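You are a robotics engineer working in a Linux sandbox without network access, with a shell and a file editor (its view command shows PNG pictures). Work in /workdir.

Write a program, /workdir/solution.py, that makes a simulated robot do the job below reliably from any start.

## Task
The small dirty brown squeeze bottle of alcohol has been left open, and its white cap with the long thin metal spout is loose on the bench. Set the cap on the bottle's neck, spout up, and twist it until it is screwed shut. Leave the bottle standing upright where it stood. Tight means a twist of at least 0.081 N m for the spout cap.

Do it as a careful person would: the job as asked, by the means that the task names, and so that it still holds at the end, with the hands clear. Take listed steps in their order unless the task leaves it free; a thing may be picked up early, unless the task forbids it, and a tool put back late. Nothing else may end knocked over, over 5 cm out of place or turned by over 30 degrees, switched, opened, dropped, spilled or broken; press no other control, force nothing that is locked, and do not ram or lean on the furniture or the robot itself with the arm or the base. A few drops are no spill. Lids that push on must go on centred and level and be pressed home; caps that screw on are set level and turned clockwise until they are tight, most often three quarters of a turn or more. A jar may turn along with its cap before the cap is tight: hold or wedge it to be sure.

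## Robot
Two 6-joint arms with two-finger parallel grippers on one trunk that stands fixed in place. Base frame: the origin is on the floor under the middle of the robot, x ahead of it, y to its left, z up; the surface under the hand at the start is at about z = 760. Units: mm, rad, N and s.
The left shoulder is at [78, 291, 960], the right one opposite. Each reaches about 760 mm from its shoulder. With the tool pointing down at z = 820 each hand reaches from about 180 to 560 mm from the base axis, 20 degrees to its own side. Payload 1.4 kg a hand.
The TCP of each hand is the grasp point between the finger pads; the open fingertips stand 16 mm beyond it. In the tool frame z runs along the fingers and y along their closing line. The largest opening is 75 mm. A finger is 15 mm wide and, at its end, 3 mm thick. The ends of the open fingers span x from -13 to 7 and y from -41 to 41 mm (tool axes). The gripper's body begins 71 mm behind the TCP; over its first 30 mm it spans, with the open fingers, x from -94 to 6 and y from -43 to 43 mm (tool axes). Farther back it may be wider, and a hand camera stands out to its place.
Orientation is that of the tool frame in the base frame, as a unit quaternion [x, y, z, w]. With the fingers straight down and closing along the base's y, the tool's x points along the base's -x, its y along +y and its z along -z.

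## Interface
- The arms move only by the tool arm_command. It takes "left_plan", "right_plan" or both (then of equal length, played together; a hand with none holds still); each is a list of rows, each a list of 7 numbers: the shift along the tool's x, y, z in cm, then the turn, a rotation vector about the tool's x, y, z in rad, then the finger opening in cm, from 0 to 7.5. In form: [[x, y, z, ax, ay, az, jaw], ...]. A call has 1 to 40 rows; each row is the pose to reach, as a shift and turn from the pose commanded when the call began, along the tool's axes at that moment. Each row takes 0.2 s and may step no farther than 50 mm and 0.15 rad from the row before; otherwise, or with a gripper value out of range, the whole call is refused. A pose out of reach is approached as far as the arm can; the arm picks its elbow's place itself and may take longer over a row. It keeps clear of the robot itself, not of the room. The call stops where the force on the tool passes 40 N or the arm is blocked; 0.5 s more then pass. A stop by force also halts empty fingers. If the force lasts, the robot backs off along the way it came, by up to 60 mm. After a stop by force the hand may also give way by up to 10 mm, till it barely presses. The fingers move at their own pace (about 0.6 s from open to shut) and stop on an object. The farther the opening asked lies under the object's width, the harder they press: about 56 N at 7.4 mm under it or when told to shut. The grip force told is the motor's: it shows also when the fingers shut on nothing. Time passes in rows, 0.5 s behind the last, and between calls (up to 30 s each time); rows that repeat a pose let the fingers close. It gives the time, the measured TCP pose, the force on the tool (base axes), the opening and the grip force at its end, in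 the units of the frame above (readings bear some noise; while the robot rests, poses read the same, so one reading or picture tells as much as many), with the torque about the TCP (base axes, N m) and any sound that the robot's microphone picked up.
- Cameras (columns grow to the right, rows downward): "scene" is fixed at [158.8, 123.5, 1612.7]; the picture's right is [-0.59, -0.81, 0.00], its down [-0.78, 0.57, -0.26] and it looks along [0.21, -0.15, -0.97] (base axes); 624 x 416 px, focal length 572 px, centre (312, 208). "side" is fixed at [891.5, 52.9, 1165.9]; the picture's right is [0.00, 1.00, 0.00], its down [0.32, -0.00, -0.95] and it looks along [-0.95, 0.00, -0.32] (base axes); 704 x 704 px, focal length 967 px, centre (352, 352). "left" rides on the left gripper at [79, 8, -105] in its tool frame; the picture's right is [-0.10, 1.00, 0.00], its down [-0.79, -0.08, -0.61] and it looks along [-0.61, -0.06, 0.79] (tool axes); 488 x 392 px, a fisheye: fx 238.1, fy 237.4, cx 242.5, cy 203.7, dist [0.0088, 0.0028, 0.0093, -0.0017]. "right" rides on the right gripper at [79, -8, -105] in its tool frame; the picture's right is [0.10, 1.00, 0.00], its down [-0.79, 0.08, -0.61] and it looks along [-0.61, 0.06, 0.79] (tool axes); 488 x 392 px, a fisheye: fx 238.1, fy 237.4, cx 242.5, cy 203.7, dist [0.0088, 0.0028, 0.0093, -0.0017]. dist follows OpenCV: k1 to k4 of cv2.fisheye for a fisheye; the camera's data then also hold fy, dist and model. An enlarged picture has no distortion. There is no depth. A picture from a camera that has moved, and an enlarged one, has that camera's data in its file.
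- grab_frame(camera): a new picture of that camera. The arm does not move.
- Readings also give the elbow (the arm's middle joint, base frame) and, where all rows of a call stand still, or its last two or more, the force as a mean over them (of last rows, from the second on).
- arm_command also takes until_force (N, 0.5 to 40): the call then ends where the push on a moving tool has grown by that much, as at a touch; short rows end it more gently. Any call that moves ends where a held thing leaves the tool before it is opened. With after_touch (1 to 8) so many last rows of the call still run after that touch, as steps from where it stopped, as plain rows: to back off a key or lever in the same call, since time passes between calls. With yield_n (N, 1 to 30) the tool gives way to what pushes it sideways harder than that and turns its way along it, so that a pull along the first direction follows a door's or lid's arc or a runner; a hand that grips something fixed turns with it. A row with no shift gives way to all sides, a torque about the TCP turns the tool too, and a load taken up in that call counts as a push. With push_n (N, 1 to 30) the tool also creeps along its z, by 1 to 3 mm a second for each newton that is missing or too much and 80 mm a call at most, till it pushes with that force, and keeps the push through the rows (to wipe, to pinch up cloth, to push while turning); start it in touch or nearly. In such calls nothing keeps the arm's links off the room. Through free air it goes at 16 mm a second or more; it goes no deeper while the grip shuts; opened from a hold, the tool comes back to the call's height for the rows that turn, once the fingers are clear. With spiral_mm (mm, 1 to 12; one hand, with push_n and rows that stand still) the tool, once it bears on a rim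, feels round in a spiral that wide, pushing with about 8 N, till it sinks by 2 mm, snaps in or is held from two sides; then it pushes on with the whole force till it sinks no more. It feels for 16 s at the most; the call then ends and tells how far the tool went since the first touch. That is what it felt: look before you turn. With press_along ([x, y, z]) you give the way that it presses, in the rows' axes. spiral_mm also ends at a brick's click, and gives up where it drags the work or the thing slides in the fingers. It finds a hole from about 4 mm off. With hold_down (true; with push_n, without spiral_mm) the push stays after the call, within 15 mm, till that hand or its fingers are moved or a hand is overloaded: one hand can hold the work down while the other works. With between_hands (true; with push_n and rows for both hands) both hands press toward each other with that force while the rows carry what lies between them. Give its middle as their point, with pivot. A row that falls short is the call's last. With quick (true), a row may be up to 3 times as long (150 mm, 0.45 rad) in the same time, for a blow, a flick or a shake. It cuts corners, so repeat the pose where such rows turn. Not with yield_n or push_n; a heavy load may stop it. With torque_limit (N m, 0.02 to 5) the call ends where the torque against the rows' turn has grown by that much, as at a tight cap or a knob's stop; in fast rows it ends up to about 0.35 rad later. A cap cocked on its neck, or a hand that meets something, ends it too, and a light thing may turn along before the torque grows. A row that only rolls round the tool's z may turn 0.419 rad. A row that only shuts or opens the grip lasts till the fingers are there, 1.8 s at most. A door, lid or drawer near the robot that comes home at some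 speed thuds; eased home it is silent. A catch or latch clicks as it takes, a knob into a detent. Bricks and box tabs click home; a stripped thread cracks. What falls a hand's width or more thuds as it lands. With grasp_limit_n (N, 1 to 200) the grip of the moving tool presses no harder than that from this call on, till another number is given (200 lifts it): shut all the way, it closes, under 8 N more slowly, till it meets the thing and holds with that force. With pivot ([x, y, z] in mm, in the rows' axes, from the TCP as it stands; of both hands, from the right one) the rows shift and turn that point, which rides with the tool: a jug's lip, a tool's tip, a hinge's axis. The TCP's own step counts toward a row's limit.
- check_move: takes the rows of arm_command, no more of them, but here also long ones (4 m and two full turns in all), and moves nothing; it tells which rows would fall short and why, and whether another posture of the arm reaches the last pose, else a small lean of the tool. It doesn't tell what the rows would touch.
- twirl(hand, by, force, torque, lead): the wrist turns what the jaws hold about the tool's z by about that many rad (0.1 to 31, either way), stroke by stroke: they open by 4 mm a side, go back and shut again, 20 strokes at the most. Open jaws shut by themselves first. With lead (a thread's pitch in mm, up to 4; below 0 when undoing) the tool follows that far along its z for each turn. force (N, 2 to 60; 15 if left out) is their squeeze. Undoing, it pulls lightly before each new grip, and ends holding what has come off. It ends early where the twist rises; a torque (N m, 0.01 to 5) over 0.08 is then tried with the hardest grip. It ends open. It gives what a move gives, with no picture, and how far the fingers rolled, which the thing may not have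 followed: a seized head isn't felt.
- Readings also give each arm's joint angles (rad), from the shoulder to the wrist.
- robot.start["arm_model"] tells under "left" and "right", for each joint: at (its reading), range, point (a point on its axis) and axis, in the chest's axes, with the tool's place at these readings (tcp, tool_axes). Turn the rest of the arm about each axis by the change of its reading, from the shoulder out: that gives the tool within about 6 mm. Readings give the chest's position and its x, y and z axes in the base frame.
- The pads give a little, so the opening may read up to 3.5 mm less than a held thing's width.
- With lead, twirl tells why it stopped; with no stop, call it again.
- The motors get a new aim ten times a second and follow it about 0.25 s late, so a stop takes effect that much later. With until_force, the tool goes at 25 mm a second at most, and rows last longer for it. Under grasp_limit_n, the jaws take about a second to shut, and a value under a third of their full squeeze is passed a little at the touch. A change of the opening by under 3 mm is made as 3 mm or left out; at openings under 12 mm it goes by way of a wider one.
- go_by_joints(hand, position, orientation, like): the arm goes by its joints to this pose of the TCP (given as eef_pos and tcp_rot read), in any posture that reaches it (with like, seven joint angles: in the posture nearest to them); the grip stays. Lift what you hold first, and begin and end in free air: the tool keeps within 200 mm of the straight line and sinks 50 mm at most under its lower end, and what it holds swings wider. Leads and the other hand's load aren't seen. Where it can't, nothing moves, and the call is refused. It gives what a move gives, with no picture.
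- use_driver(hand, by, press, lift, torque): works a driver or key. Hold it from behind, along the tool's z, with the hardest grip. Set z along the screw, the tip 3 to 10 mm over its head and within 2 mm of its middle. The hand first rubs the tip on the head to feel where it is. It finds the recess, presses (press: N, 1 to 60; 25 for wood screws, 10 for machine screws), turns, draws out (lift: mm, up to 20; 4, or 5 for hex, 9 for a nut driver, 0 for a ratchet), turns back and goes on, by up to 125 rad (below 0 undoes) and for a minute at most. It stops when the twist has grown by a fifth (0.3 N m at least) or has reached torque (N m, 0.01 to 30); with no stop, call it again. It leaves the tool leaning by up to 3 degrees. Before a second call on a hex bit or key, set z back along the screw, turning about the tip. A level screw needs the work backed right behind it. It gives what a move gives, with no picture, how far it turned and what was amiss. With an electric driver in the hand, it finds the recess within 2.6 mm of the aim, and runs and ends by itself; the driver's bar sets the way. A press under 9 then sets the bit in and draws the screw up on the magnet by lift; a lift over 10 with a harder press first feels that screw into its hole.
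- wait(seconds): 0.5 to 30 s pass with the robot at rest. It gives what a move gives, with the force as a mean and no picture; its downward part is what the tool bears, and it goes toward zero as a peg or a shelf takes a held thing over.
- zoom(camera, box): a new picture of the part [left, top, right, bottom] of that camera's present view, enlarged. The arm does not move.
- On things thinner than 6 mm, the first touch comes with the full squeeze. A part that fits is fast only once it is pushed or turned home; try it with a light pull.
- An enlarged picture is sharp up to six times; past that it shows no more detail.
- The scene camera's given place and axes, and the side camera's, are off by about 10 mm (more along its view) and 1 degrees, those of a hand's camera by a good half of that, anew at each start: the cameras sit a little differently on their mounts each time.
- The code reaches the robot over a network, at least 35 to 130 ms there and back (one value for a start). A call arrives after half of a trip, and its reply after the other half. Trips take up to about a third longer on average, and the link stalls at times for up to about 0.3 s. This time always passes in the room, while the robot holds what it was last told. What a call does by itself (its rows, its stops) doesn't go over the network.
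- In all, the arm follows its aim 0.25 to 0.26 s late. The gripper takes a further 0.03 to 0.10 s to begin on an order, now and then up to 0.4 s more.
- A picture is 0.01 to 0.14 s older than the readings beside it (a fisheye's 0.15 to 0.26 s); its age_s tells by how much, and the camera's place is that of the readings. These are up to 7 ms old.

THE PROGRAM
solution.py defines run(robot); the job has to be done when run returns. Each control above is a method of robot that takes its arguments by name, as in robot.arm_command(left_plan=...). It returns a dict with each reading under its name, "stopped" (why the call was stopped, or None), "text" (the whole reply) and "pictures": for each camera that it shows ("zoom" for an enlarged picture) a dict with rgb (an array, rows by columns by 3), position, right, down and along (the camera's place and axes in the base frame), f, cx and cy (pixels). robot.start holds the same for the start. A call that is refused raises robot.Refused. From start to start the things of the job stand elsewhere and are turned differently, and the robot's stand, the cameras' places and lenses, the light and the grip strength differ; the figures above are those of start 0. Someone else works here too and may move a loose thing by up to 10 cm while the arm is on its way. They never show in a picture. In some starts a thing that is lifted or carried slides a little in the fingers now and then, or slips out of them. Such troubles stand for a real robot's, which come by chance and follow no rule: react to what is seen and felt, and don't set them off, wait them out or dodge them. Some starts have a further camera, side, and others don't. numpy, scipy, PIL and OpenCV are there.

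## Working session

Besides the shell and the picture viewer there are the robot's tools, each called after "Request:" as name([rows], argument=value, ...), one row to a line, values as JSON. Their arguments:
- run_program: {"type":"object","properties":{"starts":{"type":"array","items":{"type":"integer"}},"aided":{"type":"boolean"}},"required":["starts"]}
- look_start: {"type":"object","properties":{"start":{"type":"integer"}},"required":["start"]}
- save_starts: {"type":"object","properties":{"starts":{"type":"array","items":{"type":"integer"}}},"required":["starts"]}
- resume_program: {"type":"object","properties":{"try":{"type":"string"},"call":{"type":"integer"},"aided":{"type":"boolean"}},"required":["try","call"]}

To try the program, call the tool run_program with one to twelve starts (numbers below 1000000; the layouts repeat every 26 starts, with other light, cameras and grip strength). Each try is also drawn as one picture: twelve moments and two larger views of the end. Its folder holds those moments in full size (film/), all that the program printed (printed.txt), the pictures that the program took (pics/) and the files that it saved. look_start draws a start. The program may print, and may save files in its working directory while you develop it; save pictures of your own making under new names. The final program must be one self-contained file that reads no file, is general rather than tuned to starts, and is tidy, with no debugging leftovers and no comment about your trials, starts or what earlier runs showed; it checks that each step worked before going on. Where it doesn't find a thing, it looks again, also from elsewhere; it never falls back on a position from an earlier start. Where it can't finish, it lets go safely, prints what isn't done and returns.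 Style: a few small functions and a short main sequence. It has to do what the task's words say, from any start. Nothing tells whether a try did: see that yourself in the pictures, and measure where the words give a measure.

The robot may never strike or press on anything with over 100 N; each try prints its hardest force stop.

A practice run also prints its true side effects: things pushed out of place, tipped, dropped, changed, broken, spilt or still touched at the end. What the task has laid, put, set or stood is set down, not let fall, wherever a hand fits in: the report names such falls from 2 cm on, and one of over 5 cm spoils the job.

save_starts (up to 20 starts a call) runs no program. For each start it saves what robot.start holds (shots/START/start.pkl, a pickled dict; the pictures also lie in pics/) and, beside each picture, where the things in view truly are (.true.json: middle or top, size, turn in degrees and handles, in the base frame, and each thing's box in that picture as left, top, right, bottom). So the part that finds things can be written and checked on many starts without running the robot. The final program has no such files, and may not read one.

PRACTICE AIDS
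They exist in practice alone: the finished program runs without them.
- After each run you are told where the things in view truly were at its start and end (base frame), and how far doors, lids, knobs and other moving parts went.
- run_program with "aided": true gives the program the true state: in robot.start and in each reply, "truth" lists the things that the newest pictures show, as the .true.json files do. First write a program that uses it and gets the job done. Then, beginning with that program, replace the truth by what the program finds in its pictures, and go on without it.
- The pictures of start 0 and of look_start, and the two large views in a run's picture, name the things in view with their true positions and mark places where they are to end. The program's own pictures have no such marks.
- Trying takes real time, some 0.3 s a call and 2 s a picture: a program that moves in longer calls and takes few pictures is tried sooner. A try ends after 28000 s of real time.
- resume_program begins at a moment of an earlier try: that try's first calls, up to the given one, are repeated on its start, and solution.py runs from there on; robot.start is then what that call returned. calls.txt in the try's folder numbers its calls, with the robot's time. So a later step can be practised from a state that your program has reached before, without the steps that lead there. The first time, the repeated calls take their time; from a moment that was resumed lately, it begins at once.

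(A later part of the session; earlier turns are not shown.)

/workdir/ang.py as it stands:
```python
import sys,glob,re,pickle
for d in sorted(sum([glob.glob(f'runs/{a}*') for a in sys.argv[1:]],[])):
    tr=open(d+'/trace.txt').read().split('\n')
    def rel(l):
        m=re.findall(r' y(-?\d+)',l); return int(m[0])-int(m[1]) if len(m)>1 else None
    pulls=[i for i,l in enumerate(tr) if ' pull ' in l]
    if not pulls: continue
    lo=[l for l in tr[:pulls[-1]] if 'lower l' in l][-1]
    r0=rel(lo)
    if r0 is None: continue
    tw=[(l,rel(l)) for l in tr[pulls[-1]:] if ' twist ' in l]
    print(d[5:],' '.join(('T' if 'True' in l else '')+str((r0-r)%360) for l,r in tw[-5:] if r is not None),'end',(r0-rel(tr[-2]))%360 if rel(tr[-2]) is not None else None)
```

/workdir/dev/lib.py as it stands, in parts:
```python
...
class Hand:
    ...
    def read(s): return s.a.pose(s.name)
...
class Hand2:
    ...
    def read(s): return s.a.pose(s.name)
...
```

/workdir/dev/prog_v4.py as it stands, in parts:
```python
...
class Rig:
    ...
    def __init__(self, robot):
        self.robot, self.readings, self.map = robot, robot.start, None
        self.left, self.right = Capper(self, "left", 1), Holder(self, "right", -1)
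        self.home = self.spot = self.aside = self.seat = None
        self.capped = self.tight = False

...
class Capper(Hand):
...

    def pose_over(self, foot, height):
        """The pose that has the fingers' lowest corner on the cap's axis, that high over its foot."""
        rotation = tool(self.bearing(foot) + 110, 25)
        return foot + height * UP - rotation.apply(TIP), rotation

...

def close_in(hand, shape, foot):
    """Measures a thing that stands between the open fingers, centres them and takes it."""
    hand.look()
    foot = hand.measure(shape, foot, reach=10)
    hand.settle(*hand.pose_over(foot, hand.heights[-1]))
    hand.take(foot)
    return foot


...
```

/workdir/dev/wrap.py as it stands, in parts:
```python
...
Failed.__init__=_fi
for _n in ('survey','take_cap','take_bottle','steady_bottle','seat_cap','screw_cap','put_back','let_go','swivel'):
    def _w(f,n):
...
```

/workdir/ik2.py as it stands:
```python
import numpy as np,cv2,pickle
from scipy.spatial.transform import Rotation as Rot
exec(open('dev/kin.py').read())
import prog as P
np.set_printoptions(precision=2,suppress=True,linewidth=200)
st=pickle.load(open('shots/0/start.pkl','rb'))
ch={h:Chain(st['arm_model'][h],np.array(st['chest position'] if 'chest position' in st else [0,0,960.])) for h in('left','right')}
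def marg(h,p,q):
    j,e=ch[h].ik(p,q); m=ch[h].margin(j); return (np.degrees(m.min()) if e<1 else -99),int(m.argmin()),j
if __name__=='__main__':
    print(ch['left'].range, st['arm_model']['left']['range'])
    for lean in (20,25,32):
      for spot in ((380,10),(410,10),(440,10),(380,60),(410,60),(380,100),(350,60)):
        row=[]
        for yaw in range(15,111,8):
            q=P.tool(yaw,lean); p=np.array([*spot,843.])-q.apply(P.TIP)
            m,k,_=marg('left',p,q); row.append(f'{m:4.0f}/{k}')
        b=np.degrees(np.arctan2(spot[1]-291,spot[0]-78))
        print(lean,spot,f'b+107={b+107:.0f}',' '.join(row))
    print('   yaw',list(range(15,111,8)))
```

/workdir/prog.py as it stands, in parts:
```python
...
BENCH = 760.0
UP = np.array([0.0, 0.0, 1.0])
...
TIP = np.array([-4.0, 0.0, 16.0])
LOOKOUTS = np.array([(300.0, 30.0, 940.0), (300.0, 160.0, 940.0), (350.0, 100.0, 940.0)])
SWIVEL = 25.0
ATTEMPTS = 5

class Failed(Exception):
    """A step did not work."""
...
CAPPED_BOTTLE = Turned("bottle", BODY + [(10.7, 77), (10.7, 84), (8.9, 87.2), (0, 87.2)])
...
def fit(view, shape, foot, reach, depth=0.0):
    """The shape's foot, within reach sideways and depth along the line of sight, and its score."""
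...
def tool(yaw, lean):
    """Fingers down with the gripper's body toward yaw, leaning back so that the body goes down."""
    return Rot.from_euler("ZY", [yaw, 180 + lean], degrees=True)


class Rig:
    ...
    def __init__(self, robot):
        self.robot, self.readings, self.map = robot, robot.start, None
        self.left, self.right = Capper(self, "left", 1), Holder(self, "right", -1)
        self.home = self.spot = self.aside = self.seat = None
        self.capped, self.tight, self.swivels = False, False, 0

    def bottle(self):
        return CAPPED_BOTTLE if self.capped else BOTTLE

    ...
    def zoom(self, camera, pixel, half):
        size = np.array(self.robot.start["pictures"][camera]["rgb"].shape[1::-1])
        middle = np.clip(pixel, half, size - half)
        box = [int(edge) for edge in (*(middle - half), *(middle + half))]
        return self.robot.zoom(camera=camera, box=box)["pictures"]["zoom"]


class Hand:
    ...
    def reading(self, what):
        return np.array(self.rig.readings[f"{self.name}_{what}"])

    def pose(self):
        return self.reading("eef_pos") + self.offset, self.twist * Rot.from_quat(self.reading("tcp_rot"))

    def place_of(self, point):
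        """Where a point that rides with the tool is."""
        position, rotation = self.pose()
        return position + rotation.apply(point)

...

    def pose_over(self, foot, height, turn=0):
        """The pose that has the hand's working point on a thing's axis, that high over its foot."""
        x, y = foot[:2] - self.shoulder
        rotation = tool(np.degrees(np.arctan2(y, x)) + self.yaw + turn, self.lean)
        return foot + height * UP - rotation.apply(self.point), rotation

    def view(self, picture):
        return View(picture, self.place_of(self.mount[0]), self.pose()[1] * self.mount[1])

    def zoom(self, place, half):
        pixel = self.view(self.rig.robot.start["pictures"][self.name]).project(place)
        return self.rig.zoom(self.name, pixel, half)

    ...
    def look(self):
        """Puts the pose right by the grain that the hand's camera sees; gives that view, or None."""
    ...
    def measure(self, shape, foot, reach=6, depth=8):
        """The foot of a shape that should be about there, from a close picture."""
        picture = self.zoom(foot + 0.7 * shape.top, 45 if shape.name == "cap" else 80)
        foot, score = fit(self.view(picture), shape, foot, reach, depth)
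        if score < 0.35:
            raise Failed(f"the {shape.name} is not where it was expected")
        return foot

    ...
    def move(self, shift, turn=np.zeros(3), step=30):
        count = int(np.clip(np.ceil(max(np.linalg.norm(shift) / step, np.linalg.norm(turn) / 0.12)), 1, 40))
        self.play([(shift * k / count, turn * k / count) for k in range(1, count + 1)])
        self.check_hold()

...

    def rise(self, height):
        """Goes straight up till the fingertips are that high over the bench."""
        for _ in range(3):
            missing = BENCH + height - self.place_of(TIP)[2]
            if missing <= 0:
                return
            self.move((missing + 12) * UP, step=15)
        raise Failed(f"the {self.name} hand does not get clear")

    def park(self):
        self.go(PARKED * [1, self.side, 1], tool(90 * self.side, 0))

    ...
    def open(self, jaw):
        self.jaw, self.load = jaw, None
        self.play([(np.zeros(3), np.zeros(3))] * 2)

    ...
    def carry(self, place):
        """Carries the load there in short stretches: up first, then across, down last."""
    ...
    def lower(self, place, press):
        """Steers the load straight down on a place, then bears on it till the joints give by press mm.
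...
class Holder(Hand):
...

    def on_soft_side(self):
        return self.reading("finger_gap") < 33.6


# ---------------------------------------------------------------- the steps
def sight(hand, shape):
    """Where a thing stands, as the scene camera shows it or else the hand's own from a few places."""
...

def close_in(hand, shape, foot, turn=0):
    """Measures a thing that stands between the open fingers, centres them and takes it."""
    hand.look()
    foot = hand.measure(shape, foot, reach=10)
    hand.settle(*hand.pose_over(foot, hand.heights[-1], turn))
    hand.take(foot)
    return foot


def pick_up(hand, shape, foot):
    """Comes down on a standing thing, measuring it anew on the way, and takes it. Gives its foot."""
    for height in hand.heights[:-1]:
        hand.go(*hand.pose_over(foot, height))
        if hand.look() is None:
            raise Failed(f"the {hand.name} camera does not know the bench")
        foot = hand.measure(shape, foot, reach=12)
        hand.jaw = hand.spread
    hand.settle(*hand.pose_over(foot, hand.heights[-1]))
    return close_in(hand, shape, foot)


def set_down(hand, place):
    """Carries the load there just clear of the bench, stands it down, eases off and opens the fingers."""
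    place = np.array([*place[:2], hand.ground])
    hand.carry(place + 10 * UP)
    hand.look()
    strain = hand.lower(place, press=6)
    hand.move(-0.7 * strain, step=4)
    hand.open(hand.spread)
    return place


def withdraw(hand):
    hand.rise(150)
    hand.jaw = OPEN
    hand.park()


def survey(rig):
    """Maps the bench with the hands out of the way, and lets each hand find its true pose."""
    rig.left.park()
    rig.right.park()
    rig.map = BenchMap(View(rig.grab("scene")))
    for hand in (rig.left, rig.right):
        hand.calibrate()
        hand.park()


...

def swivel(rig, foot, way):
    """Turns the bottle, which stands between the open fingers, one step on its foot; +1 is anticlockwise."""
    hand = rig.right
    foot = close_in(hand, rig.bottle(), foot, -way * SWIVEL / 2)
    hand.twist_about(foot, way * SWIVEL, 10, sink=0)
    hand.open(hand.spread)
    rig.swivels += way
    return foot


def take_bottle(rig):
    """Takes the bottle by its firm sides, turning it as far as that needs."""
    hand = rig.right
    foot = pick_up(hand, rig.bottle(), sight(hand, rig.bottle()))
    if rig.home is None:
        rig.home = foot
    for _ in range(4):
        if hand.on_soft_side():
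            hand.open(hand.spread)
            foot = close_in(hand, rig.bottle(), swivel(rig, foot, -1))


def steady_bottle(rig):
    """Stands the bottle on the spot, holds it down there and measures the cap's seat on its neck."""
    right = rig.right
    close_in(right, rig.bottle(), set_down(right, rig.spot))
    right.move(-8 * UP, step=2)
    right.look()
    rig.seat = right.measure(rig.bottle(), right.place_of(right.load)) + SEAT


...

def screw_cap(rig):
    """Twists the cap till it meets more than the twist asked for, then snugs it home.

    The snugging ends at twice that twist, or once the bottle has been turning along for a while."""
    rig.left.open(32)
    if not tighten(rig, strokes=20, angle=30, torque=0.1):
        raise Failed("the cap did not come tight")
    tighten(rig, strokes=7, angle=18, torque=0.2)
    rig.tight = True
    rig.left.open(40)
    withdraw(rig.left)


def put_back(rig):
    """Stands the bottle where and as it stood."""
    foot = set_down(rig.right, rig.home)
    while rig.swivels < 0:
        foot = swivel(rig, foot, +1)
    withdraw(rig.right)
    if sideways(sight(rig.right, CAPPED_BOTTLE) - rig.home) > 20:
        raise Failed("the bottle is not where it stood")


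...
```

```bash
cd /workdir && sed 's/tw\[-5:\]/tw[7:]/' ang.py > ang2.py && python3 ang2.py 027 028 030
```

```text
027_start21 253 T261 T264 T270 271 end 270
027_start26 T258 T262 267 271 end 270
027_start27 263 T263 T270 T270 T271 end 270
027_start29 256 T262 267 T266 271 T271 T271 272 272 end 271
027_start31 255 T262 T266 271 T271 end 270
027_start32 257 T271 T271 T271 271 end 270
027_start33 T260 T266 T271 T271 end 271
027_start34 T261 T262 270 T271 end 270
027_start35 T261 264 266 T267 268 268 end 268
027_start36 258 T261 T261 263 264 end 264
027_start37 T260 T263 269 271 end 271
028_start14 T258 T262 270 T270 T270 end 269
028_start19 258 T261 T262 271 T270 T270 end 270
028_start29 258 T261 T265 271 271 271 271 271 271 271 end 271
028_start33 260 T263 T265 272 T272 T272 end 272
028_start35 261 265 265 T266 T267 269 269 269 269 270 270 270 end 270
028_start36 256 T261 263 T263 T263 272 272 272 271 271 271 271 end 270
028_start38 255 T262 T264 270 270 270 270 270 270 270 end 269
028_start39 255 T261 T263 T270 271 271 270 T270 271 271 end 270
028_start40 T259 T263 269 T271 271 271 271 271 271 end 271
028_start42 249 T262 T264 270 T270 270 270 270 270 270 end 269
028_start9 T258 270 T270 T271 271 271 270 271 T270 270 T270 end 270
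030_start14 T260 T263 T270 T271 end 270
030_start29 254 T260 T263 271 T270 T271 end 270
030_start35 T259 T261 271 T271 271 T270 T271 end 270
030_start36 258 T260 T264 271 T270 T271 end 270
030_start38 T262 T264 T270 T270 end 271
030_start4 T259 T262 270 T270 T269 end 118
030_start41 T260 T263 271 T271 T270 end 270
030_start47 T260 T267 T270 T270 end 270
030_start51 T259 T262 266 270 T270 T270 end 270
030_start63 256 T260 T263 T270 271 T270 T270 end 270
030_start67 T265 T266 T270 T270 end 270
030_start9 258 T264 T265 271 T270 T270 end 270
```

```bash
cd /workdir && cat > ik3.py <<'E'
from ik2 import *
sh=np.array([78,-291.])
for lean,h in ((48,53),(48,105),(48,165),(33,165),(20,165),(5,165)):
    print('lean',lean,'h',h)
    for x in (330,380,430,480,530,580):
        row=[]
        for y in range(-330,121,50):
            b=np.degrees(np.arctan2(y-sh[1],x-sh[0]))
            q=P.tool(b-112,lean); p=np.array([x,y,760.+h])-q.apply([3.3,0,3.7])
            m,k,_=marg('right',p,q); row.append(f'{m:4.0f}/{k}')
        print(' ',x,' '.join(row))
print(list(range(-330,121,50)))
E
python3 ik3.py
```

```text
lean 48 h 53
  330   38/2   39/2   41/2   41/4   39/5   36/5   33/5   30/5   27/5   24/5
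  380   36/5   37/5   37/5   35/5   34/5   32/5   29/5   27/5   25/5   23/5
  430   30/5   31/5   31/5   30/5   29/5   28/5   26/5   24/5   22/5   21/5
  480   26/5   26/5   26/5   26/5   25/5   24/5   23/5   22/5   20/5  -99/2
  530   22/5   23/5   23/5   23/5   22/5   21/5   21/5   20/5  -99/2  -99/5
  580   20/5   20/5   20/5   20/5   20/5   19/5   12/2  -99/2  -99/5  -99/5
lean 48 h 105
  330   40/2   40/2   41/4   41/4   39/5   36/5   33/5   30/5   27/5   24/5
  380   36/5   37/5   37/5   35/5   34/5   32/5   29/5   27/5   25/5   23/5
  430   30/5   31/5   31/5   30/5   29/5   28/5   26/5   24/5   22/5   21/5
  480   26/5   26/5   26/5   26/5   25/5   24/5   23/5   22/5   20/5  -99/5
  530   22/5   23/5   23/5   23/5   22/5   21/5   21/5   20/5  -99/5  -99/5
  580   20/5   20/5   20/5   20/5   20/5   19/5  -99/2  -99/5  -99/5  -99/5
lean 48 h 165
  330   35/3   35/3   35/3   35/3   36/3   36/3   33/5   30/5   27/5   24/5
  380   36/5   37/5   37/5   35/5   34/5   32/5   29/5   27/5   25/5   23/5
  430   30/5   31/5   31/5   30/5   29/5   28/5   26/5   24/5   22/5   13/3
  480   26/5   26/5   26/5   26/5   25/5   24/5   23/5   22/5   14/3  -99/3
  530   22/5   23/5   23/5   23/5   22/5   21/5   21/5    6/3  -99/3  -99/3
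  580   20/5   20/5   20/5   20/5   20/5   14/3  -99/3  -99/3  -99/5  -99/5
lean 33 h 165
  330   33/5   34/3   34/3   33/5   31/5   29/5   27/5   25/5   23/5   21/3
  380   28/5   29/5   29/5   28/5   27/5   26/5   24/5   23/5   21/5   14/3
  430   25/5   25/5   25/5   25/5   24/5   23/5   22/5   21/5   16/3  -99/3
  480   22/5   22/5   22/5   22/5   22/5   21/5   20/5   15/3  -99/3  -99/3
  530   20/5   20/5   20/5   20/5   20/5   19/3   11/3  -99/3  -99/3  -99/3
  580   18/5   18/5   18/5   15/3    9/3  -99/3  -99/3  -99/3  -99/3  -99/3
lean 20 h 165
  330   26/5   26/5   27/5   26/5   25/5   24/5   22/5   21/5   19/5   14/3
  380   22/5   23/5   23/5   23/5   22/5   21/5   20/5   19/5   16/3    4/3
  430   20/5   20/5   20/5   20/5   20/5   19/5   19/5   16/3    7/3  -99/3
  480   18/5   18/5   18/5   18/5   18/5   18/5   15/3    5/3  -99/3  -99/3
  530   16/5   17/5   17/5   17/5   15/3    9/3  -99/3  -99/3  -99/3  -99/3
  580   10/3   10/3    8/3    3/3  -99/3  -99/3  -99/3  -99/3  -99/3  -99/3
lean 5 h 165
  330   16/5   17/5   18/5   18/5   17/5   17/5   16/5   15/5   13/3    2/3
  380   15/5   15/5   16/5   16/5   16/5   15/5   15/5   14/3    6/3  -99/3
  430   14/5   14/5   14/5   14/5   14/5   14/5   13/3    6/3  -99/3  -99/3
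  480   13/5   13/5   13/5   13/5   13/5   10/3    3/3  -99/3  -99/3  -99/3
  530   11/3   11/3   10/3    8/3    3/3  -99/3  -99/3  -99/3  -99/3  -99/3
  580  -99/3  -99/3  -99/3  -99/3  -99/3  -99/3  -99/3  -99/3  -99/3  -99/3
[-330, -280, -230, -180, -130, -80, -30, 20, 70, 120]
```

```bash
cd /workdir && cp prog.py dev/prog_v5_swivel.py && python3 - <<'E'
s=open('prog.py').read()
def rep(a,b,n=1):
    global s
    assert s.count(a)==n,(a,s.count(a))
    s=s.replace(a,b)
def cut(a,b,new):
    global s
    i=s.index(a); j=s.index(b,i); s=s[:i]+new+s[j:]
rep('SWIVEL = 25.0\n','')
rep('self.capped, self.tight, self.swivels = False, False, 0','self.capped = self.tight = False')
rep('def pose_over(self, foot, height, turn=0):','def pose_over(self, foot, height):')
rep('self.yaw + turn,','self.yaw,')
rep('''
    def on_soft_side(self):
        return self.reading("finger_gap") < 33.6
''','')
rep('def close_in(hand, shape, foot, turn=0):','def close_in(hand, shape, foot):')
rep('hand.heights[-1], turn))','hand.heights[-1]))')
cut('def swivel(','def steady_bottle','''def take_bottle(rig):
    foot = pick_up(rig.right, rig.bottle(), sight(rig.right, rig.bottle()))
    if rig.home is None:
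        rig.home = foot


''')
cut('def put_back(','    withdraw(rig.right)','''def put_back(rig):
    """Stands the bottle where it stood."""
    set_down(rig.right, rig.home)
''')
cut('def set_down(','def withdraw','''def release(hand, place):
    """Stands the load down on a place below it, eases off and opens the fingers. Gives its foot."""
    foot = np.array([*place[:2], hand.ground])
    hand.look()
    strain = hand.lower(foot, press=6)
    hand.move(-0.7 * strain, step=4)
    hand.open(hand.spread)
    return foot


def set_down(hand, place):
    """Carries the load there just clear of the bench and lets it stand. Gives its foot."""
    hand.carry(np.array([*place[:2], hand.ground + 10]))
    return release(hand, place)


def take_anew(hand, shape):
    """Lets the load right itself on the bench and takes it again."""
    close_in(hand, shape, release(hand, hand.place_of(hand.load)))


''')
rep('''        screw_cap(rig)
    put_back(rig)''','''        screw_cap(rig)
        take_anew(rig.right, CAPPED_BOTTLE)
    put_back(rig)''')
rep('strokes=7, angle=18','strokes=4, angle=18')
cut('    def rise(self','    def park(','''    def back_off(self, height):
        """Draws the fingers back along themselves till their tips are that high over the bench."""
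        for _ in range(3):
            missing = BENCH + height - self.place_of(TIP)[2]
            if missing <= 0:
                return
            along = self.pose()[1].apply(UP)
            self.move((missing + 12) * along / along[2], step=15)
        raise Failed(f"the {self.name} hand does not get clear")

''')
rep('hand.rise(150)','hand.back_off(150)')
rep('''    rig.left.park()
    rig.right.park()
''','''    withdraw(rig.left)
    withdraw(rig.right)
''')
rep('''        picture = self.zoom(foot + 0.7 * shape.top, 45 if shape.name == "cap" else 80)
        foot, score = fit(self.view(picture), shape, foot, reach, depth)
''','''        view = self.view(self.zoom(foot + 0.7 * shape.top, 55 if shape.name == "cap" else 80))
        fits = [fit(view, shape, foot, wide, depth) for wide in (reach, reach / 2)]
        foot, score = max(fits, key=lambda found: found[1])
''')
open('prog.py','w').write(s)
w=open('dev/wrap.py').read()
w=w.replace("'let_go','swivel')","'let_go','take_anew')")
open('dev/wrap.py','w').write(w)
E
diff dev/prog_v4.py prog.py; cat prog.py dev/wrap.py > solution.py && python3 -c "import solution"
```

```text
17a18
> REACH = 620.0
223,224c224,225
< def find(view, shape):
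<     """The foot of the cap or the bottle, told by its colour on bare wood and by its outline, or None."""
---
> def find(view, shape, shoulder):
>     """The foot of the cap or the bottle within reach, told by its colour on bare wood and its outline, or None."""
235c236
<         alike = 1.4 * share(white, 6) * share(wood, 16) ** 2
---
>         best, alike = 0.19, share(white, 6) * share(wood, 16)
237c238
<         alike = share(brown | white if shape is CAPPED_BOTTLE else brown, 10) * share(wood, 27) ** 2
---
>         best, alike = 0.11, share(brown | white if shape is CAPPED_BOTTLE else brown, 10) * share(wood, 27)
239,240c240,242
<     peaks = (alike == cv2.dilate(alike, np.ones((21, 21)))) & (alike > 0.15)
<     best, found = 0.23, None
---
>     peaks = (alike == cv2.dilate(alike, np.ones((21, 21)))) & (alike > best)
>     peaks &= np.hypot(x - shoulder[0], y - shoulder[1]) < REACH
>     found = None
243,244c245,246
<         if score * likeness > best:
<             best, found = score * likeness, foot
---
>         if score ** 2 * likeness > best:
>             best, found = score ** 2 * likeness, foot
281a284
>         self.shoulder = SHOULDER * [1, side]
302,304c305,309
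<     def bearing(self, place):
<         x, y = place[:2] - SHOULDER * [1, self.side]
<         return np.degrees(np.arctan2(y, x))
---
>     def pose_over(self, foot, height):
>         """The pose that has the hand's working point on a thing's axis, that high over its foot."""
>         x, y = foot[:2] - self.shoulder
>         rotation = tool(np.degrees(np.arctan2(y, x)) + self.yaw, self.lean)
>         return foot + height * UP - rotation.apply(self.point), rotation
338,339c343,345
<         picture = self.zoom(foot + 0.7 * shape.top, 45 if shape.name == "cap" else 80)
<         foot, score = fit(self.view(picture), shape, foot, reach, depth)
---
>         view = self.view(self.zoom(foot + 0.7 * shape.top, 55 if shape.name == "cap" else 80))
>         fits = [fit(view, shape, foot, wide, depth) for wide in (reach, reach / 2)]
>         foot, score = max(fits, key=lambda found: found[1])
377,378c383,384
<     def rise(self, height):
<         """Goes straight up till the fingertips are that high over the bench."""
---
>     def back_off(self, height):
>         """Draws the fingers back along themselves till their tips are that high over the bench."""
383c389,390
<             self.move((missing + 12) * UP, step=15)
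---
>             along = self.pose()[1].apply(UP)
>             self.move((missing + 12) * along / along[2], step=15)
459c466,467
<     """The hand for the cap."""
---
>     """The hand for the cap. It works with the lowest corner of its fingers."""
>     yaw, lean, point = 110, 25, TIP
462,466d469
<     def pose_over(self, foot, height):
<         """The pose that has the fingers' lowest corner on the cap's axis, that high over its foot."""
<         rotation = tool(self.bearing(foot) + 110, 25)
<         return foot + height * UP - rotation.apply(TIP), rotation
< 
475a479
>     yaw, lean, point = -112, 48, np.array([3.3, 0.0, 3.7])
478,482d481
<     def pose_over(self, foot, height):
<         """The pose that takes the bottle from the side, with the camera above it."""
<         rotation = tool(self.bearing(foot) - 112, 48)
<         return foot + height * UP - 5 * unit(rotation.apply(UP) * [1, 1, 0]), rotation
< 
500c499
<         foot = None if view is None else find(view, shape)
---
>         foot = None if view is None else find(view, shape, hand.shoulder)
527,530c526,528
< def set_down(hand, place):
<     """Carries the load there just clear of the bench, stands it down, eases off and opens the fingers."""
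<     place = np.array([*place[:2], hand.ground])
<     hand.carry(place + 10 * UP)
---
> def release(hand, place):
>     """Stands the load down on a place below it, eases off and opens the fingers. Gives its foot."""
>     foot = np.array([*place[:2], hand.ground])
532c530
<     strain = hand.lower(place, press=6)
---
>     strain = hand.lower(foot, press=6)
535c533,544
<     return place
---
>     return foot
> 
> 
> def set_down(hand, place):
>     """Carries the load there just clear of the bench and lets it stand. Gives its foot."""
>     hand.carry(np.array([*place[:2], hand.ground + 10]))
>     return release(hand, place)
> 
> 
> def take_anew(hand, shape):
>     """Lets the load right itself on the bench and takes it again."""
>     close_in(hand, shape, release(hand, hand.place_of(hand.load)))
539c548
<     hand.rise(150)
---
>     hand.back_off(150)
546,547c555,556
<     rig.left.park()
<     rig.right.park()
---
>     withdraw(rig.left)
>     withdraw(rig.right)
653c662
<     tighten(rig, strokes=7, angle=18, torque=0.2)
---
>     tighten(rig, strokes=4, angle=18, torque=0.2)
659a669
>     """Stands the bottle where it stood."""
689a700
>         take_anew(rig.right, CAPPED_BOTTLE)
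```

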